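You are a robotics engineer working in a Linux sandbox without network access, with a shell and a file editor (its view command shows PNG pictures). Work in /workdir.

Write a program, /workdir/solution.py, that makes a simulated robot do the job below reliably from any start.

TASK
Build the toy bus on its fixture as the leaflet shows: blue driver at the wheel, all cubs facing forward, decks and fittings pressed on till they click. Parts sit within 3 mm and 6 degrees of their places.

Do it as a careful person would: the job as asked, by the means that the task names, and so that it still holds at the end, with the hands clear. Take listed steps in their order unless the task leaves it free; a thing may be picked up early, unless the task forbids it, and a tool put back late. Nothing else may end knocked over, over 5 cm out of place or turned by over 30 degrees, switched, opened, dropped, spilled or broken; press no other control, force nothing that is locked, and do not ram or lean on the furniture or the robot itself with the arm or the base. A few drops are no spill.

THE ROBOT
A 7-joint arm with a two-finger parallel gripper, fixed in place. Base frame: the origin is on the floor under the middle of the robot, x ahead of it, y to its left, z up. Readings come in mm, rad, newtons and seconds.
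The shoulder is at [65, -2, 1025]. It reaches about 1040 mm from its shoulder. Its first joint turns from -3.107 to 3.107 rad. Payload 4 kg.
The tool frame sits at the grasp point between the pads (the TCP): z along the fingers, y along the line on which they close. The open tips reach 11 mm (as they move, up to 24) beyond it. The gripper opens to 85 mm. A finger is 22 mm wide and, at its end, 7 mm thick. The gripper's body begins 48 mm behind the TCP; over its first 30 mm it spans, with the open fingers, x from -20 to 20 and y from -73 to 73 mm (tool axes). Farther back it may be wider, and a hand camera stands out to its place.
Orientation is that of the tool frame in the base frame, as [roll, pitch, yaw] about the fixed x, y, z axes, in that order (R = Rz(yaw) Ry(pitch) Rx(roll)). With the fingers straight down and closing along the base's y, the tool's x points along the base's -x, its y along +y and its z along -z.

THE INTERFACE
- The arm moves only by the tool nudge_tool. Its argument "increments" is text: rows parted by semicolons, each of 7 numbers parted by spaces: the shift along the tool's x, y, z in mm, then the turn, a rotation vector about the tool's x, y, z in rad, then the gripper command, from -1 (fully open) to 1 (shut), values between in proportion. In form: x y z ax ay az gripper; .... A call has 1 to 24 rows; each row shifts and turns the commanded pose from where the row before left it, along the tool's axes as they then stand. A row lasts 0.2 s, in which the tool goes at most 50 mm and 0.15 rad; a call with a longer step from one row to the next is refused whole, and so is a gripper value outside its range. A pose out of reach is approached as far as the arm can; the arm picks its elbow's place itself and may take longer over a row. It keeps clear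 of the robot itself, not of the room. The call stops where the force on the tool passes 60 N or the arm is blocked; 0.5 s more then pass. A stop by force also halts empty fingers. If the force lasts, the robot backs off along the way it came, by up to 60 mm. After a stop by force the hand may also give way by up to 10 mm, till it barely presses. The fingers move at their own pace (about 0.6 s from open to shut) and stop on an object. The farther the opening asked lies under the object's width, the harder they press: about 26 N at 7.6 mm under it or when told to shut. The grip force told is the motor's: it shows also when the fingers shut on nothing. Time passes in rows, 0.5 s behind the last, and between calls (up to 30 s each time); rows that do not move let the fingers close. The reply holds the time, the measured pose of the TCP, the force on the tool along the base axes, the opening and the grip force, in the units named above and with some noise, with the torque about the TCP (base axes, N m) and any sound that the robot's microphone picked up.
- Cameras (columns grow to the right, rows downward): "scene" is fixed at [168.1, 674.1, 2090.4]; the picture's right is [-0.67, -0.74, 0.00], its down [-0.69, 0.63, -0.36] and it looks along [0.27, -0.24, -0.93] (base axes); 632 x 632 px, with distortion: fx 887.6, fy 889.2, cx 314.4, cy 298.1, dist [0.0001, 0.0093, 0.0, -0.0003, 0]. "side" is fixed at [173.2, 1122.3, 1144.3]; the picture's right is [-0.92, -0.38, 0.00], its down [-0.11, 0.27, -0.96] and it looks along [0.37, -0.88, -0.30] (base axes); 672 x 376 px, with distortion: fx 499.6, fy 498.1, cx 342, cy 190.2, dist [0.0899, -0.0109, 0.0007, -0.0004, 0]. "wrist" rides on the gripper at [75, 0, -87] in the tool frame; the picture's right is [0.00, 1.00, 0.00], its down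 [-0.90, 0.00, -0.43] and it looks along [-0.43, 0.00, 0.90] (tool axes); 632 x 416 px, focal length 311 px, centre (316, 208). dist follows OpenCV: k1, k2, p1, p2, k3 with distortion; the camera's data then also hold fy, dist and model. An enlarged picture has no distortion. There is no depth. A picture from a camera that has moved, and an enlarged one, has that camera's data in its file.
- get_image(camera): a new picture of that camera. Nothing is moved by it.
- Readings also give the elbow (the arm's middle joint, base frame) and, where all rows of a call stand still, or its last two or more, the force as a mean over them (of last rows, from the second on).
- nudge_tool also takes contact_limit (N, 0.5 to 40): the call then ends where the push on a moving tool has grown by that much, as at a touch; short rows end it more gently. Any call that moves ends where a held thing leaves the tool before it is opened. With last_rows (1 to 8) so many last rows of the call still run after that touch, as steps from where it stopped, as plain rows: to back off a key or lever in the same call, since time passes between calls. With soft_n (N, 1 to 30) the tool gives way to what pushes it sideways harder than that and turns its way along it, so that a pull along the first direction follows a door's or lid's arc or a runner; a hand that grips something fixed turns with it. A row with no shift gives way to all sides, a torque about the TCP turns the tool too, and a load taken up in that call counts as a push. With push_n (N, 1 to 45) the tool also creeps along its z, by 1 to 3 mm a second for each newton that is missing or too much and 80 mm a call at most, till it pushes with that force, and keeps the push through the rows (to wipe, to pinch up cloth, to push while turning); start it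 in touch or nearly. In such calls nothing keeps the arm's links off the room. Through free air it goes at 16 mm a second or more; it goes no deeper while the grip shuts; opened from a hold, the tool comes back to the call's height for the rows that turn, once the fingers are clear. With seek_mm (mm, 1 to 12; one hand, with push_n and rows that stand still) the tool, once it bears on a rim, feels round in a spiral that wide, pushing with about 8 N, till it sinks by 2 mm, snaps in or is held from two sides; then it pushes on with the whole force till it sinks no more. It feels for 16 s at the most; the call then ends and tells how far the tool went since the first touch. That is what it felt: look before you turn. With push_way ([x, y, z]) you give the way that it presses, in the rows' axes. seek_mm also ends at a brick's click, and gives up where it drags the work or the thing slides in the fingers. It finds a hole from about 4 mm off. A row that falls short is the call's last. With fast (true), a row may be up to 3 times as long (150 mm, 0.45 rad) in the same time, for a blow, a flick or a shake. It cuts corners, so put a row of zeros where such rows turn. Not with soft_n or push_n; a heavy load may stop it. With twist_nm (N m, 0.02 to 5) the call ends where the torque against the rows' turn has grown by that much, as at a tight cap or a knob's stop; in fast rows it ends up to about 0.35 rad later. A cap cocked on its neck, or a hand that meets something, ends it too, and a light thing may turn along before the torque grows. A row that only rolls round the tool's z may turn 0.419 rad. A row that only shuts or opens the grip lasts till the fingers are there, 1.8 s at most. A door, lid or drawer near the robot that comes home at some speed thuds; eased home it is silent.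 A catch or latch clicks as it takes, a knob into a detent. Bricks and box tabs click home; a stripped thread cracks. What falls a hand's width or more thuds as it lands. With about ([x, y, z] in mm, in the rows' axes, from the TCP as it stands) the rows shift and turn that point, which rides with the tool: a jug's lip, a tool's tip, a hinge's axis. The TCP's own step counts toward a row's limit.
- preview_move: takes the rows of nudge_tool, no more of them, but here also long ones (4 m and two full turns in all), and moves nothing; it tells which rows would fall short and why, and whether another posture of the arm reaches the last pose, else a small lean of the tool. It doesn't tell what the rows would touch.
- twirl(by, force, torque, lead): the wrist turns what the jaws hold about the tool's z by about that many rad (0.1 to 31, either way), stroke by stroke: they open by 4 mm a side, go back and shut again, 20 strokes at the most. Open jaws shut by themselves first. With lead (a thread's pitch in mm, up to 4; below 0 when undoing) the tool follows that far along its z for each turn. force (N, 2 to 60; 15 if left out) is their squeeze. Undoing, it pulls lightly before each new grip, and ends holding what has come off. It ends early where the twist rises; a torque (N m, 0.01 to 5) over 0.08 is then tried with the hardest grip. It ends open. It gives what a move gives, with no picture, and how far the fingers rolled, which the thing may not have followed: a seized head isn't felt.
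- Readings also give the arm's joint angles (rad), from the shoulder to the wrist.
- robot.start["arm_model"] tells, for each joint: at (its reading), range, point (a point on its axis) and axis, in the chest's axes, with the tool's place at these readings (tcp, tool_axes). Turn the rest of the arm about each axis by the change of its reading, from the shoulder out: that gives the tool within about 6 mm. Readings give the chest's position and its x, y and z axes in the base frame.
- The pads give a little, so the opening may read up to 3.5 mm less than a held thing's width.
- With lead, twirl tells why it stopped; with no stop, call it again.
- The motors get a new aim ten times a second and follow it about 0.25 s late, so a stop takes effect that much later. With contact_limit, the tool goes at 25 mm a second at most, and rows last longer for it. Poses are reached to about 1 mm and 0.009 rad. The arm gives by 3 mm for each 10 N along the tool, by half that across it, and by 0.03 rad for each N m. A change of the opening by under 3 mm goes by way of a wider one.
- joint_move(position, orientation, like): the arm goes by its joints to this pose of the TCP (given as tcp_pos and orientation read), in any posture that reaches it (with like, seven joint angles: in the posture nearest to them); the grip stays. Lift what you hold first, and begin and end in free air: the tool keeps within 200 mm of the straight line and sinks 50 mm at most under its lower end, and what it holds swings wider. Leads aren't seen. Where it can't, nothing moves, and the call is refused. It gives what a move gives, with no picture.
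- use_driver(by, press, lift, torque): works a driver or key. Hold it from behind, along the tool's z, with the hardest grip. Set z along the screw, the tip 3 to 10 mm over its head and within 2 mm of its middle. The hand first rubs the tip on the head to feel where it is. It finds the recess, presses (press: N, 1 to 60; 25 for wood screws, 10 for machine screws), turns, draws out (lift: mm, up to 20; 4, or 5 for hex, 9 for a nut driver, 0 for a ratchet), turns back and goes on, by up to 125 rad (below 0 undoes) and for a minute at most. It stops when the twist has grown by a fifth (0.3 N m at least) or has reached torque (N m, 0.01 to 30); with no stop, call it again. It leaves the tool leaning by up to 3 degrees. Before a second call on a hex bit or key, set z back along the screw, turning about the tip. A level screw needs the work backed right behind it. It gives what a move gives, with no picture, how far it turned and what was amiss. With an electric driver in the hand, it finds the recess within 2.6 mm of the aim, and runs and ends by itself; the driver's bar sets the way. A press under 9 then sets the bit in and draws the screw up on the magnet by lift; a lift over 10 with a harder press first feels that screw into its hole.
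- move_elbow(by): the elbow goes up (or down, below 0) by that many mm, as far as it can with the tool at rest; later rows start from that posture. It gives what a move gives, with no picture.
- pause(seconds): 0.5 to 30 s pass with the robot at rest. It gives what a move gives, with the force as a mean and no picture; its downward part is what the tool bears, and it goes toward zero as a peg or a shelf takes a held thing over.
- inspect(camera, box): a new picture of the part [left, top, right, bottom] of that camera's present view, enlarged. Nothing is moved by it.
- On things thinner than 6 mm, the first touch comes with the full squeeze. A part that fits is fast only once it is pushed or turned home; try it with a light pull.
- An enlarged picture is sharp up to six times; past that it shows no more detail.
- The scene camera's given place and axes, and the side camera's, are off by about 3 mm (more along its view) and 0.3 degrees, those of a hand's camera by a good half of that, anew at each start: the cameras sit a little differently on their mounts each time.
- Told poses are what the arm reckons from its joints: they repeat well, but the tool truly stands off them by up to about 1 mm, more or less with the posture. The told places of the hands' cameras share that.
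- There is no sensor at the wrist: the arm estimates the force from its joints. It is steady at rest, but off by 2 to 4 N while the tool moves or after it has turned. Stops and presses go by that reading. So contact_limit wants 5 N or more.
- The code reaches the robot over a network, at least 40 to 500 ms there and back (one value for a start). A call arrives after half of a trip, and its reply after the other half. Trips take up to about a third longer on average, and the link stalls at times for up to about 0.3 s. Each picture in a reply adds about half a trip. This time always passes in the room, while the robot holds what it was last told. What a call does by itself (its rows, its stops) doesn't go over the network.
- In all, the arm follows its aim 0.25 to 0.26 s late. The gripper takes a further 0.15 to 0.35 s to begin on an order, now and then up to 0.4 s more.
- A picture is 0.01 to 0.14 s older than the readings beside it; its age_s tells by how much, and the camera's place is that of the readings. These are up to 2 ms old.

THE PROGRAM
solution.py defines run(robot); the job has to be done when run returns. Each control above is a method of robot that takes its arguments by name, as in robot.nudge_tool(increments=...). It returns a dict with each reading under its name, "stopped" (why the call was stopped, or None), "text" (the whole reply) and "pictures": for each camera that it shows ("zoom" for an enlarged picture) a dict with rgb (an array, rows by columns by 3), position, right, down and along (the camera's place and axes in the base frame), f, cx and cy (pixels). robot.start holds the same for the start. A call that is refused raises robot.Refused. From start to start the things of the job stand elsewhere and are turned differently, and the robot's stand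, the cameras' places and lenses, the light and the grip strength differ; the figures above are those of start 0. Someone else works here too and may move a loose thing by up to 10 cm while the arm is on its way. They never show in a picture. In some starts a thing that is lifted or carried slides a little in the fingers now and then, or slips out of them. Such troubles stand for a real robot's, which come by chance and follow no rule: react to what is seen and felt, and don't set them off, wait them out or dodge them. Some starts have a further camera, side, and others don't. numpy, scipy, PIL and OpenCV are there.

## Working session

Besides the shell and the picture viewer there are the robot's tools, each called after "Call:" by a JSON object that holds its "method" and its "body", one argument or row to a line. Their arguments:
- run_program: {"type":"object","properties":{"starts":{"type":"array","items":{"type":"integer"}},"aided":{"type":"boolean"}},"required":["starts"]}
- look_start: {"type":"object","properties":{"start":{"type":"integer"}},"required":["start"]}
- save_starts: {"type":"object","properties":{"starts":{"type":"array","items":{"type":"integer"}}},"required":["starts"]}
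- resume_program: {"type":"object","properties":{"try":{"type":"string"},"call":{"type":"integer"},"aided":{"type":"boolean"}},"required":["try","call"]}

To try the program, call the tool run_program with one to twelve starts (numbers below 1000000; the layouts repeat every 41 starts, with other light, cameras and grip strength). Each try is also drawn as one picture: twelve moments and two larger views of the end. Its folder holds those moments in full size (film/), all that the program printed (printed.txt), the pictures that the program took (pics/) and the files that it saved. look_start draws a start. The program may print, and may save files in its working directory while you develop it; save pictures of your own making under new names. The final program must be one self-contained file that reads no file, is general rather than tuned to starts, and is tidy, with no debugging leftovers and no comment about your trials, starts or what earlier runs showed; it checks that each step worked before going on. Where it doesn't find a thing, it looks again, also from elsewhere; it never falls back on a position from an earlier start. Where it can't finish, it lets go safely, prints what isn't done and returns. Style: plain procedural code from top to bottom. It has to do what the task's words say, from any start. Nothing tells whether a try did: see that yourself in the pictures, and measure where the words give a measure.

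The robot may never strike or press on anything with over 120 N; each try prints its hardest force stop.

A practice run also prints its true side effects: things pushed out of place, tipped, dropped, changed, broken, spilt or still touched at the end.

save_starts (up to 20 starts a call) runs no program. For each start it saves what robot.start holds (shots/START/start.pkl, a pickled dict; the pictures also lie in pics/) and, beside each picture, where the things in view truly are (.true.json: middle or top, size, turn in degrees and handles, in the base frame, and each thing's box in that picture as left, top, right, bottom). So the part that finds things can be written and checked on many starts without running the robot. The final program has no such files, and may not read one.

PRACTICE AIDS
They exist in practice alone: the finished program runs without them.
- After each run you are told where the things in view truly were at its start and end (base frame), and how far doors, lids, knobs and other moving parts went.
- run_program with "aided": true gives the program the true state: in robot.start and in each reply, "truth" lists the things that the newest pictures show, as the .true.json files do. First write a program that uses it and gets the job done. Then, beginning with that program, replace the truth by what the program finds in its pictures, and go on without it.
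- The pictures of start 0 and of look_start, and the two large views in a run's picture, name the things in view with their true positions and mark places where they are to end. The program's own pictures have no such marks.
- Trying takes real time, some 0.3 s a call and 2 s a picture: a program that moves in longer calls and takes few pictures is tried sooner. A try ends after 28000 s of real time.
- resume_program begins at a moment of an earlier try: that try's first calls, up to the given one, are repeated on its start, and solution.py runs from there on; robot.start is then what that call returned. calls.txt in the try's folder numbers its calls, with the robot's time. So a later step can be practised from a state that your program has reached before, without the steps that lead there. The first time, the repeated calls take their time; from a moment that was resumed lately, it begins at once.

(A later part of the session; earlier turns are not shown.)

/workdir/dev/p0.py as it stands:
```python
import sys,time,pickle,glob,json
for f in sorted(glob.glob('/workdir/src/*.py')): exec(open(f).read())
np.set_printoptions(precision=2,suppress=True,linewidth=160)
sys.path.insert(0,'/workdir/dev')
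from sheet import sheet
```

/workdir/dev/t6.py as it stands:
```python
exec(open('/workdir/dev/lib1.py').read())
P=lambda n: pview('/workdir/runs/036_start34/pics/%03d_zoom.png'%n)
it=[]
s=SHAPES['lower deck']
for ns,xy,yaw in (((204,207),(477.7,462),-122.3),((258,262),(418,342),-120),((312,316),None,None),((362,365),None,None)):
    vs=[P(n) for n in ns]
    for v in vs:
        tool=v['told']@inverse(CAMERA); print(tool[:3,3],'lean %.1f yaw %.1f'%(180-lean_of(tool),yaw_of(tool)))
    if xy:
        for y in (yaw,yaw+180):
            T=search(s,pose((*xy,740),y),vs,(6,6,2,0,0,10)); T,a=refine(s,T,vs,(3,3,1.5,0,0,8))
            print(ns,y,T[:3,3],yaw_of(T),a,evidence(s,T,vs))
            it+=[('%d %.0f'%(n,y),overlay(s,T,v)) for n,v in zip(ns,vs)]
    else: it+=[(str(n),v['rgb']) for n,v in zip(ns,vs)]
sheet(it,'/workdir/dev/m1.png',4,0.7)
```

```bash
cd /workdir && cat src/00_head.py src/30_fit.py src/35_find.py
```

```text
"""Builds the toy bus on its fixture, in the order of the leaflet.

Every part is known by its shape. The scene camera finds the parts, the hand camera measures them by
fitting their edges, and each is gripped, checked in the fingers, set in, pressed home and checked again.
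Lengths are in mm and angles in degrees; a pose is a 4 x 4 matrix in the base frame.
"""
import itertools
import re

import cv2
import numpy as np
from scipy.ndimage import binary_fill_holes, distance_transform_edt, median_filter
from scipy.spatial import ConvexHull
from scipy.spatial.transform import Rotation


# ---------------------------------------------------------------- fitting shapes to pictures

def project(view, points):
    p = apply(inverse(view["pose"]), points)
    return p[..., :2] / np.maximum(p[..., 2:], 1e-3) * view["f"] + view["centre"]


def on_level(view, pixels, z):
    """Where the rays through these pixels meet the height z."""
    slant = (np.asarray(pixels, float) - view["centre"]) / view["f"]
    rays = np.concatenate([slant, np.ones_like(slant[..., :1])], -1) @ view["pose"][:3, :3].T
    eye = view["pose"][:3, 3]
    return eye + rays * (z - eye[2]) / rays[..., 2:]


def camera_matrix(view):
    """The matrix that takes a direction in the base frame to a pixel."""
    return np.vstack([np.c_[np.eye(2) * view["f"], view["centre"]], UP]) @ view["pose"][:3, :3].T


def inside(view, pixels, border=2):
    rows, columns = view["rgb"].shape[:2]
    return ((pixels >= border) & (pixels <= [columns - 1 - border, rows - 1 - border])).all(-1)


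def sample(image, pixels):
    pixels = np.ascontiguousarray(pixels, np.float32)
    return cv2.remap(image, pixels, None, cv2.INTER_LINEAR, borderMode=cv2.BORDER_REPLICATE)


def slopes(view):
    """The picture's gradients of brightness and of two colour differences, and the level of their noise."""
    if "slopes" not in view:
        log = np.log(cv2.GaussianBlur(view["rgb"].astype(np.float32), (0, 0), 1.1) + 25)
        mixed = log @ np.array([[1 / 3, 1, 0.5], [1 / 3, -1, 0.5], [1 / 3, 0, -1]], np.float32)
        gx, gy = cv2.Scharr(mixed, -1, 1, 0) / 32, cv2.Scharr(mixed, -1, 0, 1) / 32
        view["slopes"] = gx, gy, 0.004 + 2 * np.median(np.linalg.norm(gx[::3, ::3], axis=2))
    return view["slopes"]


def edge_peaks(view, pixels, normals, reach):
    """Offsets (pixels along the normals) and strengths (0 to 1) of the picture's edges near these points."""
    gx, gy, noise = slopes(view)
    steps = np.arange(-reach - 1, reach + 2)
    line = pixels[:, None] + steps[:, None] * normals[:, None]
    nx, ny = normals[:, None, :1], normals[:, None, 1:]
    sx, sy = sample(gx, line), sample(gy, line)
    across = np.linalg.norm(sx * nx + sy * ny, axis=2)
    lengthwise = np.linalg.norm(sy * nx - sx * ny, axis=2)
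    left, mid, right = across[:, :-2], across[:, 1:-1], across[:, 2:]
    clean = np.maximum(mid - 1.5 * lengthwise[:, 1:-1], 0)
    strength = clean ** 2 / (clean ** 2 + noise ** 2) * clean ** 0.15 / 0.05 ** 0.15
    strength *= (mid >= left) & (mid > right) & inside(view, line[:, 1:-1])
    shift = 0.5 * (left - right) / np.minimum(left - 2 * mid + right, -1e-9)
    return steps[1:-1] + np.clip(shift, -0.5, 0.5), np.minimum(strength, 1.0)


def trace(shape, T, view, near=(), count=400):
    """The shape's visible edge points: base frame places, pixels, normals in the picture, and their pitch."""
    eye = view["pose"][:3, 3]
    pairs, part, pitch = edge_samples(shape, apply(inverse(T), eye), count)
    a, b = apply(T, shape["corners"][pairs.T])
    points = a + (b - a) * part[:, None]
    pixels = project(view, points)
    normals = unit(project(view, points + 0.1 * unit(b - a)) - pixels) @ np.array([[0, 1], [-1, 0]])
    keep = inside(view, pixels, 4)
    if "seen" in view:
        keep[keep] = view["seen"][tuple(pixels[keep].astype(int).T[::-1])]
    keep[keep] = ~hidden(points[keep], eye, [(shape, T), *near, *view["blockers"]])
    return points[keep], pixels[keep], normals[keep], pitch


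def sensitivity(view, points, normals, frame):
    """Pixels that edge points move along their normals for each mm and degree that they move in the frame."""
    base, local = project(view, points), apply(inverse(frame), points)
    moved = [project(view, apply(frame @ twist(step), local)) for step in np.eye(6) * 0.01]
    return np.stack([((m - base) * normals).sum(1) / 0.01 for m in moved], 1)


def pixels_per_mm(view, point):
    return view["f"] / np.linalg.norm(point - view["pose"][:3, 3])


def pivot(shape, T, axes):
    return pose(apply(T, shape["middle"]), turn=axes)


def search(shape, T, views, span, near=(), axes=np.eye(3)):
    """The pose within the span (six half ranges, mm and degrees along the axes) that covers most edges."""
    span, frame = np.array(span, float), pivot(shape, T, axes)
    traced = []
    for view in views:
        points, pixels, normals, _ = trace(shape, T, view, near, 260)
        if len(points) > 10:
            traced.append((view, pixels, normals, sensitivity(view, points, normals, frame),
                           pixels_per_mm(view, frame[:3, 3])))
    if not traced:
        return T
    effect = np.max([np.percentile(np.abs(J), 85, axis=0) / scale for *_, J, scale in traced], 0) * span
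    pitch = 0.3
    while np.prod(2 * np.ceil(effect / pitch) + 1) > 25000:
        pitch *= 1.1
    ranges = [np.linspace(-s, s, 2 * int(np.ceil(e / pitch)) + 1) for s, e in zip(span, effect)]
    steps = np.stack(np.meshgrid(*ranges), -1).reshape(-1, 6).astype(np.float32)
    score = np.zeros(len(steps))
    for view, pixels, normals, J, scale in traced:
        reach = int((np.abs(J) @ span).max()) + 2
        _, strength = edge_peaks(view, pixels, normals, reach)
        width = max(1.0, 0.7 * pitch * scale)
        smear = strength.copy()
        for k in range(1, min(int(2.5 * width) + 1, reach)):
            fade = np.exp(-0.5 * (k / width) ** 2)
            smear[:, k:] = np.maximum(smear[:, k:], fade * strength[:, :-k])
            smear[:, :-k] = np.maximum(smear[:, :-k], fade * strength[:, k:])
        index = (steps @ J.T.astype(np.float32) + (reach + 0.5)).astype(np.int32)
        index += np.arange(len(J), dtype=np.int32) * smear.shape[1]
        score += smear.astype(np.float32).ravel()[index].sum(1)
    score *= 1 - 0.03 * (steps ** 2 / np.maximum(span, 1e-6) ** 2).mean(1)
    return frame @ twist(steps[score.argmax()].astype(float)) @ inverse(frame) @ T


def match(view, pixels, normals, width):
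    """For each point, the offset of the best edge within about the width, and how well it agrees (0 to 1)."""
    offsets, strength = edge_peaks(view, pixels, normals, int(3 * width) + 1)
    weight = strength * np.exp(-0.5 * (offsets / width) ** 2)
    rows, best = np.arange(len(pixels)), weight.argmax(1)
    return offsets[rows, best], weight[rows, best]


def refine(shape, T, views, slack, near=(), axes=np.eye(3), widths=(0.8, 0.5, 0.35, 0.25, 0.2, 0.2)):
    """The pose pulled onto the nearest edges, and its agreement. Slack is the doubt in each freedom."""
    slack, total, agreement = np.maximum(slack, 1e-4), np.zeros(6), 0.0
    for width in widths:
        frame = pivot(shape, T, axes)
        normal, target, weights = np.diag(1 / slack ** 2), -total / slack ** 2, []
        for view in views:
            points, pixels, normals, _ = trace(shape, T, view, near)
            if len(points) < 10:
                continue
            scale = pixels_per_mm(view, frame[:3, 3])
            offset, weight = match(view, pixels, normals, max(width * scale, 1.0))
            J = sensitivity(view, points, normals, frame) / scale
            normal = normal + 2 * J.T @ (J * weight[:, None])
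            target = target + 2 * J.T @ (weight * offset / scale)
            weights.append(weight)
        if not weights:
            return T, 0.0
        step = np.linalg.solve(normal, target)
        total += step
        T = frame @ twist(step) @ inverse(frame) @ T
        agreement = np.concatenate(weights).mean()
    return T, agreement


def edges_kept(shape, T, before, now):
    """The share of the shape's edges in the earlier view that the camera shows at the very same place now."""
    _, pixels, normals, _ = trace(shape, T, before)
    if len(pixels) < 10:
        return 0.0
    offset, weight = match(before, pixels, normals, 3.0)
    there = (pixels + normals * offset[:, None] - before["centre"]) * now["f"] / before["f"] + now["centre"]
    return np.average(match(now, there, normals, 1.2)[1], weights=weight + 1e-6)


def evidence(shape, T, views, near=(), width=0.3):
    """The length of edges that the views bear out, less a fifth of all that should show."""
    total = 0.0
    for view in views:
        _, pixels, normals, pitch = trace(shape, T, view, near)
        if len(pixels):
            _, weight = match(view, pixels, normals, max(width * pixels_per_mm(view, T[:3, 3]), 1.0))
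            total += pitch * (weight - 0.2).sum()
    return total


# ---------------------------------------------------------------- finding things on the table

HUES = {"red": (340, 372, 0.35), "orange": (8, 32, 0.5), "yellow": (32, 62, 0.3), "green": (95, 170, 0.3),
        "cyan": (170, 208, 0.15), "blue": (200, 245, 0.35), "purple": (255, 305, 0.22)}
SHIRTS = ("blue", "green", "orange")

# What there is to find, in the order of the search: how many, and what gives each away.
STOCK = {"leaflet": (1, "lettering"), "chassis": (1, "blue"), "lower deck": (1, "red"), "upper deck": (1, "yellow"),
         "wheel set": (2, "dark"), "fixture": (1, "bulk"), "stand": (1, "bulk"), "bonnet": (1, "yellow"),
         "cub": (6, "purple"), "flower": (1, "purple"), "windscreen": (1, "cyan"), "steering wheel": (1, "dark"),
         "pillar": (4, "edges"), "ballast": (1, "edges")}
FURNITURE = ("leaflet", "stand", "fixture")


def pixel_grid(columns, rows):
    return np.stack(np.meshgrid(columns, rows), -1)


def stitch(tiles, whole, zoom=3):
    """One sharp view from enlarged pictures of a fixed camera, each shaded like the whole picture."""
    size = tuple(zoom * n for n in whole["rgb"].shape[1::-1])
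    view = dict(whole, f=whole["f"] * zoom, centre=(whole["centre"] + 0.5) * zoom - 0.5)
    view["rgb"], soft = cv2.resize(whole["rgb"], size), cv2.blur(whole["rgb"], (3, 3))
    for tile in tiles:
        shape = tile["rgb"].shape[1::-1]
        grid = pixel_grid(*[(np.arange(40) + 0.5) * n / 40 - 0.5 for n in shape])
        there = sample(soft, (grid - tile["centre"]) * whole["f"] / tile["f"] + whole["centre"])
        gain = median_filter((there + 1.0) / (sample(cv2.blur(tile["rgb"], (9, 9)), grid) + 1.0), (9, 9, 1))
        rgb = np.clip(tile["rgb"] * cv2.resize(cv2.blur(gain, (5, 5)), shape), 0, 255).astype(np.uint8)
        ratio = view["f"] / tile["f"]
        cv2.warpAffine(rgb, np.c_[np.eye(2) * ratio, view["centre"] - ratio * tile["centre"]], size, view["rgb"],
                       cv2.INTER_LINEAR, cv2.BORDER_TRANSPARENT)
    return view


def paint_maps(rgb, table):
    """For each paint, where the picture shows it, judged against the colour of the table."""
    hue, strength, light = cv2.split(cv2.cvtColor((rgb / table).astype(np.float32), cv2.COLOR_RGB2HSV))
    maps = {name: ((hue - low) % 360 < high - low) & (strength > least) & (light > 0.25)
            for name, (low, high, least) in HUES.items()}
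    maps.update(black=(light < 0.8) & (strength < 0.4), white=(light > 1.1) & (strength < 0.25),
                grey=strength < 0.25, shirt=np.any([maps[name] for name in SHIRTS], 0),
                cream=(light > 0.9) & (strength > 0.06) & (strength < 0.4) & (hue > 10) & (hue < 70))
    return maps


def table_colour(view, point):
    if "bare" not in view:
        return np.full(3, np.median(view["rgb"][::8, ::8]))
    return sample(view["bare"]["rgb"], project(view["bare"], point)[None, None])[0, 0]


def from_above(view, middle, radius, scale):
    """The view as if its camera looked straight down, cut to a square round the middle; scale is pixels a mm."""
    eye, size = view["pose"][:3, 3], 2 * int(radius * scale) + 1
    top = dict(pose=pose(eye, turn=np.diag([1.0, -1, -1])), f=scale * (eye[2] - middle[2]), centre=np.zeros(2),
               blockers=view["blockers"], table=table_colour(view, middle))
    top["centre"] = size // 2 - project(top, middle)
    fine = max(1, round(pixels_per_mm(view, middle) / scale))
    finer = dict(top, f=top["f"] * fine, centre=(top["centre"] + 0.5) * fine - 0.5)
    warp = camera_matrix(view) @ np.linalg.inv(camera_matrix(finer))
    rgb = cv2.warpPerspective(view["rgb"], warp, (size * fine,) * 2, flags=cv2.INTER_LINEAR | cv2.WARP_INVERSE_MAP,
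                              borderMode=cv2.BORDER_REPLICATE)
    top["rgb"] = cv2.resize(rgb, (size, size), interpolation=cv2.INTER_AREA)
    top["seen"] = inside(view, project(view, on_level(top, pixel_grid(*[np.arange(size)] * 2), middle[2])))
    return top


def paint_samples(shape, T, view, near=()):
    """Pixels spread over the shape, by the paint that should show there."""
    eye, corners = view["pose"][:3, 3], project(view, apply(T, shape["corners"]))
    pixels = pixel_grid(*np.linspace(corners.min(0), corners.max(0), 20).T).reshape(-1, 2)
    pixels = pixels[inside(view, pixels)]
    points, back = on_level(view, pixels, T[2, 3] - 100), inverse(T)
    depth, solid = first_hits(shape, apply(back, eye), apply(back, points), 0.3)
    keep = solid >= 0
    keep[keep] = ~hidden(eye + (points[keep] - eye) * depth[keep, None], eye, [*near, *view["blockers"]])
    paints = shape["paints"][solid]
    found = {name: pixels[keep & (paints == name)] for name in set(shape["paints"])}
    return {name: there for name, there in found.items() if len(there) >= max(2, 0.07 * keep.sum())}


def paint_share(maps, pixels):
    return maps[tuple(np.round(pixels).astype(int).T[::-1])].mean()


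def sweep(shape, turns, view, seed, reach, near=()):
    """The likeliest few poses, each in one of the turns, resting at the seed's height and within reach of it."""
    scale = min(2.4, 40 / shape["radius"])
    top = from_above(view, seed, reach + 1.6 * shape["radius"] + 10 / scale, scale)
    gx, gy, noise = slopes(top)
    maps = {name: cv2.blur(there * top["seen"].astype(np.float32), (3, 3))
            for name, there in paint_maps(top["rgb"], top["table"]).items()}
    for k in range(8):
        x, y, _ = level(22.5 * k).astype(np.float32)
        clean = np.maximum(np.linalg.norm(gx * x + gy * y, axis=2) - 1.5 * np.linalg.norm(gy * x - gx * y, axis=2), 0)
        maps[k] = clean / (clean + noise) * top["seen"]
    n, everywhere = int(reach * scale), np.ones_like(top["seen"])

    def gather(keys, pixels):
        total = np.zeros((2 * n + 1, 2 * n + 1), np.float32)
        for key, (x, y) in zip(keys, np.round(pixels).astype(int)):
            total += maps[key][y - n:y + n + 1, x - n:x + n + 1]
        return total / max(len(pixels), 1)

    best = []
    for turn in turns:
        T = pose(seed - turn @ shape["middle"], turn=turn)
        T[2, 3] = seed[2] - (shape["corners"] @ turn[2]).min() - 0.2
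        _, pixels, normals, _ = trace(shape, T, dict(top, seen=everywhere), near, 140)
        keep = inside(top, pixels, n + 1)
        edges = gather(np.round(np.degrees(np.arctan2(*normals[keep].T[::-1])) / 22.5).astype(int) % 8, pixels[keep])
        paints = [gather([name] * len(there), there[inside(top, there, n + 1)])
                  for name, there in paint_samples(shape, T, top, near).items()]
        score = edges * (0.3 + sum(paints) / max(len(paints), 1))
        y, x = np.unravel_index(score.argmax(), score.shape)
        shrink = 1 - shape["middle"][2] / (view["pose"][2, 3] - seed[2])
        best.append((score.max(), pose(np.array([x - n, n - y, 0]) * shrink / scale) @ T))
    likely = []
    for _, T in sorted(best, key=lambda pair: -pair[0]):
        if len(likely) < 3 and all(np.trace(T[:3, :3].T @ other[:3, :3]) < 2.9 for other in likely):
            likely.append(T)
    return likely


def turned(shape, T, yaw):
    """The pose turned about the shape's own upright line through its middle."""
    return T @ pose(shape["middle"], yaw) @ pose(-shape["middle"])


def turns_of(shape, rest):
    period = max(shape["period"], 1) if abs(rest[2, 2]) > 0.99 else 360
    return [pose(yaw=yaw)[:3, :3] @ rest for yaw in np.arange(0, period, 6 if shape["radius"] > 50 else 15)]


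def relief(things, table):
    """A function that tells for points how high the things, or the table, stand there."""
    def cells(points):
        return tuple(np.clip(points[:, :2] / 2 + 400.5, 0, 999).astype(int).T)

    heights = np.full((1000, 1000), table, np.float32)
    points = cloud(thing for thing in things if thing["kind"] != "leaflet")
    np.maximum.at(heights, cells(points), points[:, 2])
    heights = cv2.morphologyEx(heights, cv2.MORPH_CLOSE, np.ones((3, 3)))
    return lambda points: heights[cells(points)]


def come_to_rest(shape, T, ground, steps=(0.2, 0.15, 0.1, 0.03, 0)):
    """The pose into which the shape would sink and tip on the ground, by steps of at most so many rad."""
    local, weight = np.vstack([shape["skin"][::6], shape["corners"]]), shape["skin"].mean(0)
    for step in steps:
        points, centre = apply(T, local), apply(T, weight)
        tips = pixel_grid(*[np.linspace(-step, step, 9)] * 2).reshape(-1, 2)
        lifts = (ground(points) - points[:, 2] - tips @ (points - centre)[:, :2].T).max(1)
        best = np.argmin(lifts + 0.3 * np.linalg.norm(tips, axis=1))
        sink = twist([0, 0, lifts[best], *np.degrees([tips[best, 1], -tips[best, 0]]), 0])
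        T = pose(centre) @ sink @ pose(-centre) @ T
    return T


def righted(shape, T):
    """The most upright of the poses that look the same as T."""
    rolls = np.arange(0, 360, shape["roll"])
    roll = rolls[np.argmax(T[2, 2] * np.cos(np.radians(rolls)) + T[2, 0] * np.sin(np.radians(rolls)))]
    return T @ pose(shape["middle"]) @ twist([0, 0, 0, 0, roll, 0]) @ pose(-shape["middle"])


def resting_turns(shape):
    """The turns in which the shape may rest: upright, on its sides and on its head."""
    turns = [np.eye(3)]
    for yaw, lean in [(yaw, 85) for yaw in range(0, shape["period"] or 1, 90)] + [(45, 160)]:
        T = pose(turn=Rotation.from_euler("zy", [yaw, lean], degrees=True).as_matrix())
        turn = righted(shape, come_to_rest(shape, T, lambda points: 0, [0.2] * 9 + [0.1, 0.05, 0.02, 0.01]))[:3, :3]
        ups = [apply(pose(yaw=spin), turn[2]) for spin in range(0, 360, shape["period"] or 10)]
        if (np.array(ups) @ np.array(turns)[:, 2].T).max() < 0.8:
            turns.append(turn)
    return turns


def judge(shape, T, view, near=()):
    """The pose pulled onto the picture's edges, and how well edges and paints bear it out (0 to 1)."""
    scale = min(pixels_per_mm(view, T[:3, 3]), 300 / shape["radius"])
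    top = from_above(view, apply(T, shape["middle"]), 1.2 * shape["radius"] + 12, scale)
    doubt = max(1.5, shape["radius"] / 25)
    T = search(shape, T, [top], (doubt, doubt, 0, 0, 0, 4 if shape["period"] else 0), near)
    widths = np.geomspace(0.8, 0.4, 4) * max(1, doubt / 4)
    T, agreement = refine(shape, T, [top], (5, 5, 0, 0, 0, 8), near, widths=widths)
    maps = paint_maps(top["rgb"], top["table"])
    shares = [paint_share(maps[name], there) for name, there in paint_samples(shape, T, top, near).items()]
    return T, agreement * (0.3 + 0.7 * np.mean(shares or [0]))


def shirt_votes(T, view, near=()):
    """How much of a cub's shirt shows each of the shirt colours."""
    there = paint_samples(SHAPES["cub"], T, view, near).get("shirt", np.zeros((0, 2)))
    maps = paint_maps(sample(view["rgb"], there[None]), table_colour(view, T[:3, 3])) if len(there) else {}
    return {name: maps[name].sum() / (len(there) + 10) if maps else 0.0 for name in SHIRTS}


def table_top(top):
    """The bare table's pixels in a view from above (the largest plain area), and those that it surrounds."""
    gx, gy, noise = slopes(top)
    rough = np.sqrt((gx ** 2 + gy ** 2).sum(2)) > 2 * noise
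    plain = top["seen"] & (distance_transform_edt(~rough) > 3)
    _, labels, stats, _ = cv2.connectedComponentsWithStats(plain.astype(np.uint8), connectivity=4)
    plain = labels == 1 + stats[1:, cv2.CC_STAT_AREA].argmax()
    closed = distance_transform_edt(distance_transform_edt(~np.pad(plain, 40)) < 32)[40:-40, 40:-40] > 31
    return plain, binary_fill_holes(closed | plain) & top["seen"]


def spread(image, sigma):
    """A wide blur, done on a smaller copy."""
    step = max(1.0, sigma / 3)
    small = cv2.resize(image.astype(np.float32), None, fx=1 / step, fy=1 / step, interpolation=cv2.INTER_AREA)
    return cv2.resize(cv2.GaussianBlur(small, (0, 0), sigma / step), image.shape[1::-1])


def blot(mask, view, thing):
    """Clears the pixels of the mask that the thing accounts for."""
    shape, T = SHAPES[thing["kind"]], thing["T"]
    rim = int((5 + shape["radius"] ** 2 / 8000) * pixels_per_mm(view, T[:3, 3]))
    for solid in shape["solids"]:
        outline = cv2.convexHull(np.round(project(view, apply(T, solid))).astype(np.int32))
        cv2.polylines(cv2.fillConvexPoly(mask, outline, 0), [outline], True, 0, rim)


def as_blockers(things):
    return [(SHAPES[thing["kind"]], thing["T"]) for thing in things]


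def corners_of(thing):
    return apply(thing["T"], SHAPES[thing["kind"]]["corners"])


def middle_of(thing):
    return apply(thing["T"], SHAPES[thing["kind"]]["middle"])


def skin_of(thing):
    return apply(thing["T"], SHAPES[thing["kind"]]["skin"])


def cloud(things):
    return np.vstack([np.zeros((0, 3))] + [skin_of(thing) for thing in things])


def clashes(thing, things):
    """Whether the thing would stand partly inside any of the things."""
    points = skin_of(thing)[::3]
    for shape, T in as_blockers(things):
        local = apply(inverse(T), points)
        local = local[np.linalg.norm(local - shape["middle"], axis=1) < shape["radius"]]
        within = sum(((local @ planes[:, :3].T + planes[:, 3]).max(1) < -0.7).sum() for planes in shape["planes"])
        if within > 0.02 * len(points):
            return True
    return False


def best_near(kind, view, seed, things, rest=np.eye(3), ground=None):
    """The best fitting thing of this kind near the seed that rests in this way; with a ground, also on other things."""
    shape = SHAPES[kind]
    turns = turns_of(shape, rest)
    near = as_blockers(thing for thing in things if np.linalg.norm(thing["T"][:3, 3] - seed) < 200)
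    if kind == "leaflet":
        turns = [turn for turn in turns if turn[:, 0] @ unit(seed * [1, 1, 0]) > 0.5]
        for reach in (200, 120):
            seed = np.r_[apply(sweep(shape, turns, view, seed, reach)[0], shape["middle"])[:2], seed[2]]
    guesses = sweep(shape, turns, view, seed, min(0.8 * shape["radius"] + 6, 80), near if kind == "stand" else ())
    judged = sorted((judge(shape, T, view, near) for T in guesses), key=lambda pair: -pair[1])
    if shape["period"] == 360 and kind != "leaflet":
        judged.append(judge(shape, turned(shape, judged[0][0], 180), view, near))
    found = [thing for T, score in judged if not clashes(thing := dict(kind=kind, T=T, score=score), things)]
    for T in guesses if ground else ():
        middle = apply(T, shape["middle"])
        rise = apply(come_to_rest(shape, T, ground), shape["middle"])[2] - middle[2]
        if abs(rise) > 2:
            T = pose(on_level(view, project(view, middle), middle[2] + rise) - middle) @ T
            T, score = judge(shape, come_to_rest(shape, T, ground), view, near)
            found.append(dict(kind=kind, T=T, score=score))
    return max(found, key=lambda thing: thing["score"], default=dict(score=0))


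def changes(view, before):
    """The view with a map of what has changed (0 to 1) since the earlier one in the place of its picture."""
    now, then = (np.log(cv2.GaussianBlur(one["rgb"].astype(np.float32), (0, 0), 1) + 25) for one in (view, before))
    change = np.linalg.norm(now - then - np.median(now - then, (0, 1)), axis=2)
    least = max(0.12, 4 * np.median(change))
    return dict(view, rgb=np.clip(change / least - 1, 0, 1).astype(np.float32))


def lacking(things):
    counts = {kind: count - sum(thing["kind"] == kind for thing in things) for kind, (count, _) in STOCK.items()}
    return {kind: count for kind, count in counts.items() if count > 0}


def find_fallen(kind, view, ray, things, changed):
    """The best fitting thing of this kind, in any posture, at about the place that the ray from the camera meets."""
    shape, ground = SHAPES[kind], relief(things, ray[-1, 2])
    met = ray[np.argmax(ground(ray) > ray[:, 2] - 0.5)]
    seed = np.r_[on_level(view, project(view, met), met[2] + shape["middle"][2])[:2], met[2]]
    best = dict(score=0)
    for rest in resting_turns(shape):
        thing = best_near(kind, view, seed, things, rest, ground if changed else None)
        if thing["score"] and changed:
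            share = sample(changed["rgb"], project(changed, skin_of(thing))[None]).mean()
            thing["score"] *= 0.6 + 0.6 * share if lies_on_table(thing, ray[-1, 2]) else 1.2 * share
        best = max(best, thing, key=lambda thing: thing["score"])
        if best["score"] > 0.7:
            break
    return best


def lies_on_table(thing, table):
    return corners_of(thing)[:, 2].min() < table + 4.5


def find_things(view, middle, radius, things, fallen=False, mistaken=()):
    """Adds to the things those of the stock that are lacking and show in the view, near this middle of the table.

    Gives the view from above, and in it the pixels of the table on which nothing unknown stands.
    """
    top = from_above(view, middle, radius, 0.8)
    plain, table = table_top(top)
    bare = spread(top["rgb"] * plain[..., None], 50) + 0.01 * np.median(top["rgb"][plain], 0)
    view["bare"] = dict(top, rgb=(bare / (spread(plain, 50)[..., None] + 0.01)).astype(np.float32))
    signs = paint_maps(top["rgb"], view["bare"]["rgb"])
    gx, gy, noise = slopes(top)
    edges = np.sqrt((gx ** 2 + gy ** 2).sum(2)) > 4 * noise
    beyond = top["seen"] & ~table & (distance_transform_edt(~table) < 200)
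    signs.update(edges=edges, bulk=~plain, dark=signs["black"] & edges,
                 lettering=edges * spread(signs["white"], 8) * beyond)
    changed, free = view.get("changes"), table.astype(np.float32)
    fresh = free * from_above(changed, middle, radius, 0.8)["rgb"] if changed else 0 * free
    for thing in things:
        blot(free, top, thing)

    def accept(thing):
        things.append(thing)
        blot(free, top, thing)
        blot(fresh, top, thing)

    def worth(thing):
        return thing["score"] - 0.15 * sum(one["kind"] == thing["kind"] and clashes(thing, [one]) for one in mistaken)

    def seeds(kind, count):
        """The pixels at which the kind's sign shows best, then those that have changed, then all else unexplained."""
        size, own = SHAPES[kind]["radius"], signs[STOCK[kind][1]]
        for sign, mask in ((own, 1 if kind == "leaflet" else free), (fresh, 1), (~plain * fallen, free)):
            untried = np.ones_like(free)
            for _ in range(count + (2 + 2 * fallen if size > 40 else 10)):
                for thing in doubtful:
                    cv2.circle(untried, np.int32(project(top, middle_of(thing))), int(size), 0, -1)
                density = (spread(sign * mask, 0.35 * size) - spread(sign * mask, 1.2 * size)) * untried
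                y, x = np.unravel_index(density.argmax(), density.shape)
                if density[y, x] < 0.01 or kind not in lacking(things):
                    break
                cv2.circle(untried, (int(x), int(y)), int(0.55 * size), 0, -1)
                yield x, y

    for kind, count in lacking(things).items():
        shape, doubtful = SHAPES[kind], []
        for x, y in seeds(kind, count):
            if fallen and kind not in FURNITURE:
                ray = np.array([on_level(top, (x, y), middle[2] + rise) for rise in range(150, -1, -2)])
                thing = find_fallen(kind, view, ray, things, changed)
            else:
                seed = on_level(top, (x, y), middle[2] + shape["middle"][2])
                thing = best_near(kind, view, np.r_[seed[:2], middle[2] + 3 * (kind == "wheel set")], things)
            if thing["score"] > 0.3 and worth(thing) > 0.6:
                accept(thing)
            elif thing["score"] > 0.3:
                doubtful.append(thing)
        for thing in sorted(doubtful, key=worth, reverse=True):
            rivals = [one for one in things if one["kind"] == kind or not fallen]
            if kind in lacking(things) and worth(thing) > 0.25 and not clashes(thing, rivals):
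                accept(thing)
    return top, table & ((distance_transform_edt(~plain) < 5) | (distance_transform_edt(~table | (free > 0)) < 14))
```

```bash
cd /workdir && cat src/45_look.py src/20_shapes.py; cat dev/lib1.py; cat runs/036_start34/printed.txt
```

```text
# ---------------------------------------------------------------- looking

def make_view(picture, mount=np.eye(4)):
    axes = np.stack([picture["right"], picture["down"], picture["along"]], 1)
    told = pose(picture["position"], turn=Rotation.from_matrix(axes).as_matrix())
    return dict(rgb=picture["rgb"], told=told, pose=told @ mount, f=picture["f"],
                centre=np.array([picture["cx"], picture["cy"]]) - 0.5, blockers=[])


def enlarged(camera, left_top_right_bottom, mount=np.eye(4)):
    reply = STATE["robot"].inspect(camera=camera, box=[int(round(v)) for v in left_top_right_bottom])
    return make_view(reply["pictures"]["zoom"], mount)


def pads_shape(width):
    a, tip = np.linspace(0, np.pi / 2, 5), tip_reach(width)
    half = [(10.9, tip - 37.6), *zip(5.6 + 5.3 * np.cos(a), tip - 5.3 + 5.3 * np.sin(a))]
    return build([("grey", np.array([[u * x, side * (width / 2 + y), z] for x, z in half for u in (-1, 1)
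                                     for y in (0.05, 6.65)])) for side in (-1, 1)])


def hand_view(points, margin=8.0):
    """An enlarged picture of these points from the hand camera, which knows what the fingers hide."""
    whole = dict(STATE["wrist view"], pose=STATE["tool"] @ CAMERA @ STATE["mount"])
    size, pixels = np.array(whole["rgb"].shape[1::-1], float), project(whole, points)
    low, high = np.clip(pixels.min(0), 0, size), np.clip(pixels.max(0), 0, size)
    span = size * np.clip(((high - low + 2 * margin * pixels_per_mm(whole, points.mean(0))) / size).max(), 1 / 6, 1)
    corner = np.clip((low + high - span) / 2, 0, size - span)
    view = enlarged("wrist", [*corner, *(corner + span)], STATE["mount"])
    view["tool"] = view["told"] @ inverse(CAMERA)
    planes = [np.c_[np.vstack([-np.eye(3), np.eye(3)]) * [1, side, 1], np.r_[ranges[0::2], -ranges[1::2]] - 0.5]
              for ranges in hand_boxes(STATE["width"])[:5] for side in (-1, 1)]
    view["blockers"] = [(dict(planes=planes), view["tool"])]
    return view


def around(thing, reach=60):
    """The other things that come within this reach of the thing."""
    return [other for other in others(thing) if np.linalg.norm(middle_of(other) - middle_of(thing))
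            < reach + SHAPES[other["kind"]]["radius"] + SHAPES[thing["kind"]]["radius"]]


def forget(thing, why):
    STATE.update(things=others(thing), stale=True)
    raise Setback("the %s %s" % (thing["kind"], why))


def viewpoints(thing, distance):
    """Free tool poses that show the thing from about this distance, each with its share of the thing in sight."""
    middle, points = middle_of(thing), cloud(others(STATE["held"]))[::3]
    azimuth, blockers = bearing(middle - STATE["shoulder"]), as_blockers(around(thing, 150))
    targets = skin_of(thing)[::len(SHAPES[thing["kind"]]["skin"]) // 60]
    found = []
    for roll in range(-135, 136, 45):
        for lean, further in itertools.product((0, -15, -28, -40, 15), (0, 40, 80)):
            T = aim(middle, azimuth + roll, level(azimuth + 90) * lean) @ pose((0, 0, -distance - further))
            if in_reach(T) and hand_bottom(T, 85) > STATE["table"] + 60 and clearance(T, 85, points) > 14:
                found.append((T, 1 - hidden(targets, apply(T, CAMERA[:3, 3]), blockers).mean()))
                break
    if not found:
        STATE["mistaken"].append(thing)
        forget(thing, "can't be seen from near by")
    return found


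def two_views(thing, margin):
    """Pictures of the thing from two sides that lie well apart."""
    middle = middle_of(thing)

    def worth(pair):
        (a, seen_a), (b, seen_b) = pair
        sight_a, sight_b = (unit(apply(T, CAMERA[:3, 3]) - middle) for T in (a, b))
        detour = abs(polar(a)[3] - polar(STATE["tool"])[3]) + abs(polar(a)[3] - polar(b)[3])
        return np.linalg.norm(sight_a - sight_b) + 0.7 * min(seen_a, seen_b) - detour / 2000

    views, places = [], viewpoints(thing, 75 + 0.3 * SHAPES[thing["kind"]]["radius"])
    for T, _ in max(itertools.product(places, repeat=2), key=worth):
        travel(T)
        views.append(hand_view(corners_of(thing), margin))
    return views


def park(azimuth):
    travel(from_polar([400, azimuth, STATE["shoulder"][2] + 10, 0, 0, 0]))


def glance(azimuth):
    """The scene camera's picture, with the arm parked to one side."""
    park(azimuth)
    return make_view(STATE["robot"].get_image(camera="scene")["pictures"]["scene"], STATE["scene mount"])


def survey(azimuth):
    """A sharp view of the whole table, which knows what has changed since a pick that went wrong began."""
    whole = glance(azimuth)
    size = np.array(whole["rgb"].shape[1::-1])
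    corners = [np.array(tile) * (size - 2) / 3 for tile in itertools.product(range(3), repeat=2)]
    view = stitch([enlarged("scene", [*corner, *(corner + (size + 4) / 3)]) for corner in corners], whole)
    if azimuth == ASIDE and STATE["earlier view"]:
        view["changes"] = changes(whole, STATE["earlier view"])
    return view


def calibrate(fixture):
    """Finds how the hand camera truly sits, the table's height and the fixture's pose; the rest follows the fixture."""
    shape, first_guess = SHAPES["fixture"], fixture["T"]
    set_grip(50)
    views = []
    for T, _ in viewpoints(fixture, 140)[::2]:
        travel(T)
        views.append(hand_view(corners_of(fixture), 16))
    pads = pads_shape(STATE["width"])
    close = dict(hand_view(apply(STATE["tool"], pads["corners"]), 6), blockers=[])
    seeming = search(pads, close["tool"], [close], (5, 5, 7, 0, 0, 0))
    seeming, _ = refine(pads, seeming, [close], (3, 3, 3, 0, 0, 0))
    mount = inverse(close["told"]) @ close["tool"] @ inverse(seeming) @ close["told"]
    for view in views:
        view["pose"] = view["told"] @ mount
    guesses = [search(shape, first_guess @ pose(yaw=yaw), views, (20, 20, 8, 0, 0, 2)) for yaw in (0, 180)]
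    guesses = [search(shape, T, views, (4, 4, 4, 0, 0, 1)) for T in guesses]
    fits = [refine(shape, T, views, (3, 3, 3, 0, 0, 2), widths=(1, 0.8, 0.6)) for T in guesses]
    T, _ = max(fits, key=lambda pair: pair[1])
    doubt = np.array([3, 3, 3, 0.3, 0.3, 0.3, 5, 5, 5, 0.001, 0.001, 2])
    for width in (1, 0.8, 0.6, 0.45, 0.35, 0.25, 0.2, 0.2):
        frame = pivot(shape, T, np.eye(3))
        normal, target, agreements = np.diag(1 / doubt ** 2), np.zeros(12), []
        for model, place, view in [(shape, T, view) for view in views] + [(pads, close["tool"], close)]:
            view["pose"] = view["told"] @ mount
            points, pixels, normals, _ = trace(model, place, view, count=700)
            scale = pixels_per_mm(view, place[:3, 3])
            offset, weight = match(view, pixels, normals, max(width * scale, 1.0))
            J = np.c_[-sensitivity(view, points, normals, view["pose"]),
                      sensitivity(view, points, normals, frame) * (model is shape)] / scale
            normal += J.T @ (J * weight[:, None])
            target += J.T @ (weight * offset / scale)
            agreements.append(weight.mean())
        step = np.linalg.solve(normal, target)
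        mount, T = mount @ twist(step[:6]), frame @ twist(step[6:]) @ inverse(frame) @ T
    if min(np.mean(agreements), agreements[-1]) < 0.35:
        raise Setback("the hand camera doesn't make out the fixture and the fingers")
    shift, scene = pose(T[:3, 3] - first_guess[:3, 3]), STATE["scene view"]["pose"]
    for thing in STATE["things"]:
        thing["T"] = shift @ thing["T"]
    fixture.update(T=T, measured=True)
    STATE.update({"mount": mount, "table": T[2, 3], "scene mount": inverse(scene) @ shift @ scene})


# ---------------------------------------------------------------- the things (x forward, z up from the foot)

UP = (0, 0, 1)


def nosed(half_length, half_width, corner):
    x, y = half_length, half_width
    return np.array([[-x, -y], [x - corner, -y], [x, corner - y], [x, y - corner], [x - corner, y], [-x, y]])


def peg(x, y, radius, z0, z1):
    return lathe([(radius, z0), (radius, z1 - 1), (radius - 1, z1)], x, y, 12)


def flat(outline, z):
    return at_height(outline, z), UP


def facing_front(outline, x):
    return np.c_[np.full(len(outline), float(x)), outline], (1, 0, 0)


def on_both_sides(outline, y):
    return [(np.insert(outline, 1, side * y, axis=1), (0, side, 0)) for side in (-1, 1)]


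def fixture_shape():
    solids = [("grey", box(-111.7, 111.7, -51.8, 51.8, 0, 6)), ("grey", box(-87.5, 87.5, -21.8, 21.8, 6, 15.7))]
    walls = [(-85.6, 0, 180, 26.2), (85.6, 0, 0, 14.1)]
    for side in (-1, 1):
        walls += [(-80.3, side * 26.6, side * 90, 5), (79.5, side * 20.5, side * 45, 8.3)]
        solids += [("grey", box(side * 111.7, side * 134.2, -12, 12, 0, 5.8)),
                   ("grey", lathe([(5.1, 5.8), (5.1, 6.7)], side * 124.4, 0, 16))]
    for x, y, yaw, half in walls:
        section = [(0, 6), (3.8, 6), (3.8, 20.9), (1.3, 20.9), (0, 19.1)]
        solids.append(("black", apply(pose((x, y, 0), yaw), [[a, b, z] for a, z in section for b in (-half, half)])))
    arrow = np.array([[15.8, -45.6], [27.2, -41.1], [15.8, -36.6]])
    return build(solids, [flat(oblong(-30, 30, -48.1, -34.1), 6), flat(arrow, 6)])


def stand_shape():
    solids = [("grey", box(-62, 62, -42, 42, 0, 3))]
    for s in (-1, 1):
        solids += [("grey", box(s * 62, s * 84.2, -12, 12, 0, 3)), ("grey", lathe([(5, 3), (5, 6)], s * 74.2, 0, 16))]
        solids += [("grey", box(s * 31 + t * 12, s * 31 + t * 16, -42, 42, 3, 6.4)) for t in (-1, 1)]
    return build(solids, period=180)


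def leaflet_shape():
    lean = pose(turn=Rotation.from_euler("y", -60, degrees=True).as_matrix())
    return build([("white", apply(lean, box(0, 303, -210, 210, 0, 2)))])


def chassis_shape():
    solids = [("blue", prism(nosed(85, 26, 12), 0.4, 8)), ("blue", peg(71, 0, 2.9, 8, 19)),
              ("blue", peg(-74, 0, 2.9, 8, 19))]
    prong = [(2.45, 8), (5.8, 8), (5.8, 21), (4.3, 21), (2.45, 18.3)]
    for s in (-1, 1):
        solids += [("blue", box(s * 20.5, s * 23, -12.5, 12.5, 8, 11.9)),
                   ("blue", box(-20.5, 20.5, s * 12.5, s * 15, 8, 11.9))]
        for t in (-1, 1):
            solids.append(("blue", box(s * 52 - 2.45, s * 52 + 2.45, t * 17, t * 22, 8, 12.8)))
            solids += [("blue", np.array([[s * 52 + u * a, t * y, z] for a, z in prong for y in (17, 22)]))
                       for u in (-1, 1)]
    return build(solids)


def wheel_set_shape():
    def on_axle(profile, n):
        return lathe(profile, n=n)[:, [0, 2, 1]] + [0, 0, 20]

    solids = [("white", on_axle([(6, -15.1), (6, 15.1)], 16)), ("grey", on_axle([(2, -28.2), (2, 28.2)], 10))]
    marks = []
    for s in (-1, 1):
        solids.append(("black", on_axle([(18.3, s * 28.2), (19.9, s * 29.8), (19.9, s * 36.2), (18.3, s * 37.9)], 32)))
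        marks += [(on_axle([(12.45, s * 28.2)], 24), (0, -s, 0)), (on_axle([(12.45, s * 37.9)], 24), (0, s, 0))]
    return build(solids, marks, period=180, roll=1)


def lower_deck_shape():
    solids = [("red", prism(nosed(85, 26, 12), 0.3, 30)), ("red", peg(41, 0, 2.4, 30, 37.2))]
    for side in (-1, 1):
        solids += [("red", peg(x, side * 19, 2.9, 30, 38.2)) for x in (-76, 44)]
        solids.append(("red", peg(67, side * 11, 2.4, 30, 37.2)))
    return build(solids, [flat(circle(12.4, x, 0, 32), 30) for x in (-52, -17, 18)])


def upper_deck_shape():
    outline = np.vstack([circle(5.4, x, y, 16) for x in (-63.7, 63.7) for y in (-20.7, 20.7)])
    marks = [flat(circle(12.1, x, 0, 32), 16) for x in (-39, -6, 27)]
    marks += [flat(circle(3.4, x, y, 16), 16) for x in (-60, 60) for y in (-19, 19)]
    marks += [flat(oblong(42.3, 52.3, -14.2, 14.2), 16), *on_both_sides(oblong(-60, 60, 5.2, 9), 26.1)]
    return build([("yellow", prism(outline, 0.4, 16))], marks)


def bonnet_shape():
    grille = [facing_front(oblong(-10, 10, z - 1.15, z + 1.15), 14) for z in (4.1, 7.95, 11.8)]
    return build([("yellow", prism(nosed(14, 23.9, 10.7), 0.3, 14.8)), ("yellow", peg(1.4, 0, 2.45, 14.8, 22.2))],
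                 grille)


def petals(heading, offset, z, radius, thickness):
    return [("purple", ball(level(heading + 72 * k) * offset + [0, 0, z], (radius, radius, thickness), 10))
            for k in range(5)]


def steering_wheel_shape():
    ring = [(7.9, 12.8), (8.7, 13), (9.3, 13.6), (9.5, 14.4), (9.4, 14.95), (9.1, 15.2)]
    spokes = [(apply(pose(yaw=yaw), [[1, y, 15.2], [5.8, y, 15.2]]), UP) for yaw in (0, 120, 240) for y in (-1, 1)]
    return build([("grey", lathe([(6, 0), (6, 1.2), (4.8, 3.9)])), ("grey", lathe([(4.8, 3), (4.8, 11.3)])),
                  ("grey", lathe(ring, n=30))], spokes, 120)


def pillar_shape():
    return build([("white", lathe([(6.9, 0), (6.9, 9), (5.55, 10.7)])), ("white", lathe([(5.55, 10), (5.55, 42)])),
                  ("white", lathe([(5.55, 41), (6.6, 41.8), (6.6, 42.1)])),
                  ("white", lathe([(3, 42), (3, 49), (2, 50.1)], n=16))], period=0)


def cub_shape():
    a = np.linspace(0, np.pi / 2, 5)
    middle, radii = np.array([0, 0, 28.7]), np.array([10.4, 12.4, 11.3])
    solids = [("shirt", lathe([(9.5, 0.3), (10.5, 1.3), *zip(4.4 + 6.1 * np.cos(a), 14.8 + 6.1 * np.sin(a))])),
              ("cream", ball(middle, radii, 20)), ("cream", ball((9.2, 0, 26.1), (2.7, 4.45, 3.2), 10)),
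              *petals(180, 3.75, 39.9, 3, 2.55)]
    marks = [facing_front(circle(1.35, 0, z, 8), 10.5) for z in (9, 13.5)]
    marks.append(facing_front(circle(1, n=8) * [1.2, 0.7] + [0, 27.3], 11.8))
    for side in (-1, 1):
        solids.append(("cream", ball((0, side * 9.5, 34.8), (2, 3.4, 3.4), 12)))
        eye = circle(1, n=8) * [0.7, 0.85] + [side * 4.85, 31.7]
        eye = np.c_[10.55 * np.sqrt(1 - (((eye - middle[1:]) / radii[1:]) ** 2).sum(1)), eye]
        marks.append((eye, (eye.mean(0) - middle) / radii ** 2))
    return build(solids, marks)


SHAPES = {
    "fixture": fixture_shape(),
    "stand": stand_shape(),
    "leaflet": leaflet_shape(),
    "chassis": chassis_shape(),
    "ballast": build([("grey", box(-19.9, 19.9, -11.8, 11.8, 0.2, 13))], period=180, roll=180),
    "wheel set": wheel_set_shape(),
    "lower deck": lower_deck_shape(),
    "steering wheel": steering_wheel_shape(),
    "cub": cub_shape(),
    "bonnet": bonnet_shape(),
    "flower": build([("purple", lathe([(6.05, 0.2), (6.05, 10.6)])), *petals(90, 5.3, 12, 4.05, 3.45)], period=72),
    "pillar": pillar_shape(),
    "upper deck": upper_deck_shape(),
    "windscreen": build([("grey", box(-4, 4, -13, 13, 0.2, 11)), ("cyan", box(-1.85, 1.85, -16.6, 16.6, 11.7, 30.5))],
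                        period=180),
}


import copy
exec(open('/workdir/dev/v.py').read())
def restore(d,call=None):
    c=max(k for k in d['snaps'] if call is None or k<=call)
    STATE.clear(); STATE.update(copy.deepcopy(d['snaps'][c]))
    STATE.setdefault("failed reaches",[]); STATE.setdefault("wound up",False)
    for t in STATE['things']:
        if t.get('built'): t['built']=next(s for s in STEPS if s==t['built'])
    return c
def picfiles(d): return sorted(glob.glob(d['dir']+'/pics/*.png'),key=lambda f:int(f.split('/')[-1].split('_')[0]))
def pview(f,m=np.eye(4)):
    j=json.load(open(f[:-3]+'json')); j['rgb']=cv2.imread(f)[:,:,::-1].copy(); return make_view(j,m)
def surveys(d):
    fs=picfiles(d); sc=lambda f: json.load(open(f[:-3]+'json'))['position']
    return [i for i,f in enumerate(fs[:-9]) if f.endswith('scene.png') and not f.endswith('000_scene.png') and fs[i+1].endswith('zoom.png') and np.allclose(sc(f),sc(fs[i+1]),atol=1)]
def survey_of(d,n):
    fs=picfiles(d); ss=surveys(d); k=ss[n]; whole=pview(fs[k],STATE['scene mount'])
    v=stitch([pview(f) for f in fs[k+1:k+10]],whole)
    gl=[i for i in range(3,k) if fs[i].endswith('scene.png') and i not in ss]
    if gl: v['changes']=changes(whole,pview(fs[gl[-1]],STATE['scene mount']))
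    return v
def plain_of(d):
    now=dict(STATE); c=sorted(d['snaps'])[1]; restore(d,c); th=STATE['things']; STATE.update(now)
    STATE['table view'],STATE['bare table']=find_things(survey_of(d,0) if 0 else dict(survey_of(d,0),pose=pview(picfiles(d)[surveys(d)[0]])['pose']),np.array([600,200,740]),650,th)
    STATE['table view']['pose']=pose(STATE['table view']['pose'][:3,3]+the('fixture')['T'][:3,3]-[t for t in th if t['kind']=='fixture'][0]['T'][:3,3],turn=STATE['table view']['pose'][:3,:3])
Setback: the lower deck doesn't go into its place
Setback: the lower deck doesn't go into its place
Setback: the lower deck doesn't go into its place
Setback: the lower deck doesn't go into its place
Setback: the lower deck doesn't go into its place
Setback: the lower deck doesn't go into its place
Not done: lower deck, steering wheel, cub, cub, cub, bonnet, flower, pillar, pillar, pillar, pillar, upper deck, windscreen, cub, cub, cub, the last check
```

```bash
cd /workdir && python dev/t6.py; for s in 29 30 31 32 33 35 36 37 38 39 40; do echo "== $s"; cat runs/036_start$s/printed.txt; done; ls runs/036_start35 runs/036_start35/film; cat dev/v.py | head -60
```

```text
[548.69 435.97 863.26] lean 0.6 yaw -93.1
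[548.34 436.3  863.16] lean 0.6 yaw 86.8
(204, 207) -122.3 [480.98 462.31 741.69] -122.3913166515073 0.2520031781069556 109.51597952964534
(204, 207) 57.7 [479.41 460.37 740.99] 57.560032074124045 0.29292643058776674 189.16363343362406
[416.7  342.55 864.26] lean 0.6 yaw 89.0
[417.13 342.76 863.55] lean 0.6 yaw -90.8
(258, 262) -120 [418.35 344.06 736.7 ] -120.25348019857405 0.32654048583457496 201.45984024463894
(258, 262) 60 [417.77 343.02 736.71] 59.793438195688374 0.4166029500028413 346.4205474499661
[416.5  342.97 863.73] lean 0.6 yaw 89.0
[416.84 342.77 863.69] lean 0.6 yaw -90.9
[416.42 342.98 863.21] lean 0.6 yaw 88.9
[416.83 343.05 863.37] lean 0.6 yaw -90.9
== 29
The bus is built.
== 30
Setback: the lower deck has been moved
The bus is built.
== 31
Setback: the arm was stopped in row 2: the held thing left the tool; the commanded pose is now the measured one
Setback: the cub has been moved
The bus is built.
== 32
The bus is built.
== 33
Setback: the arm was stopped in row 13: the held thing left the tool; the commanded pose is now the measured one
Setback: the arm was stopped in row 1: the held thing left the tool; the commanded pose is now the measured one
The bus is built.
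== 35
Setback: the cub isn't where it was
Setback: the arm was stopped in row 1: the held thing left the tool; the commanded pose is now the measured one
Setback: the arm didn't get to its goal
Setback: the arm didn't get to its goal
Setback: the arm didn't get to its goal
The bus is built.
== 36
The bus is built.
== 37
Setback: the arm was stopped in row 12: the held thing left the tool; the commanded pose is now the measured one
Setback: the arm was stopped in row 2: the held thing left the tool; the commanded pose is now the measured one
The bus is built.
== 38
The bus is built.
== 39
The bus is built.
== 40
Setback: the arm was stopped in row 1: the held thing left the tool; the commanded pose is now the measured one
Setback: the arm was stopped in row 12: the held thing left the tool; the commanded pose is now the measured one
Setback: the arm was stopped in row 2: the held thing left the tool; the commanded pose is now the measured one
Setback: the arm was stopped in row 22: the held thing left the tool; the commanded pose is now the measured one
The bus is built.
runs/036_start35:
calls.txt
film
film.png
pics
printed.txt
solution.py

runs/036_start35/film:
00_0s.png
01_80s.png
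02_173s.png
03_323s.png
04_538s.png
05_726s.png
06_882s.png
07_1135s.png
08_1391s.png
09_1630s.png
10_1805s.png
11_2026s.png
exec(open('/workdir/dev/p0.py').read())
def rundir(r): return sorted(glob.glob(f'/workdir/runs/{r}*'),key=len)[0]
def loadlog(r):
    d=pickle.load(open(rundir(r)+'/dbg.pkl','rb')); d['dir']=rundir(r); return d
def full(d,v):
    if 'files' not in d:
        fs=sorted(glob.glob(d['dir']+'/pics/*_zoom.png'),key=lambda f:int(f.split('/')[-1].split('_')[0]))
        d['files']=[(f,json.load(open(f[:-3]+'json'))) for f in fs]
    f=min(d['files'],key=lambda x:np.abs(np.array(x[1]['position'])-v['told'][:3,3]).sum()+abs(x[1]['f']-v['f'])+abs(x[1]['cx']-0.5-v['centre'][0]))[0]
    return dict(v,rgb=cv2.imread(f)[:,:,::-1].copy())
def overlay(shape,T,v,others=(),img=None,n=700):
    im=(v['rgb'] if img is None else img).copy()
    pts,px,nr,_=trace(shape,T,v,others,n)
    if len(px)==0: return im
    off,w=match(v,px,nr,max(1,0.2*pixels_per_mm(v,T[:3,3])))
    for (a,b),ww in zip(px,w): cv2.circle(im,(int(a*16),int(b*16)),12,(0,255,0) if ww>0.4 else (255,255,0),-1,cv2.LINE_AA,4)
    return im
def near_of(e): return [(SHAPES[k],T) for k,T in e['near']]
def show(d,es,out='/workdir/dev/m1.png',cols=3,scale=0.7,key='T'):
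    it=[]
    for e in es:
        for v in e['views']: it.append(('%d %s %s %.2f'%(v['call'],e['who'],e['kind'],e['a']),overlay(SHAPES[e['kind']],e[key],full(d,v),near_of(e))))
    sheet(it,out,cols,scale)
```

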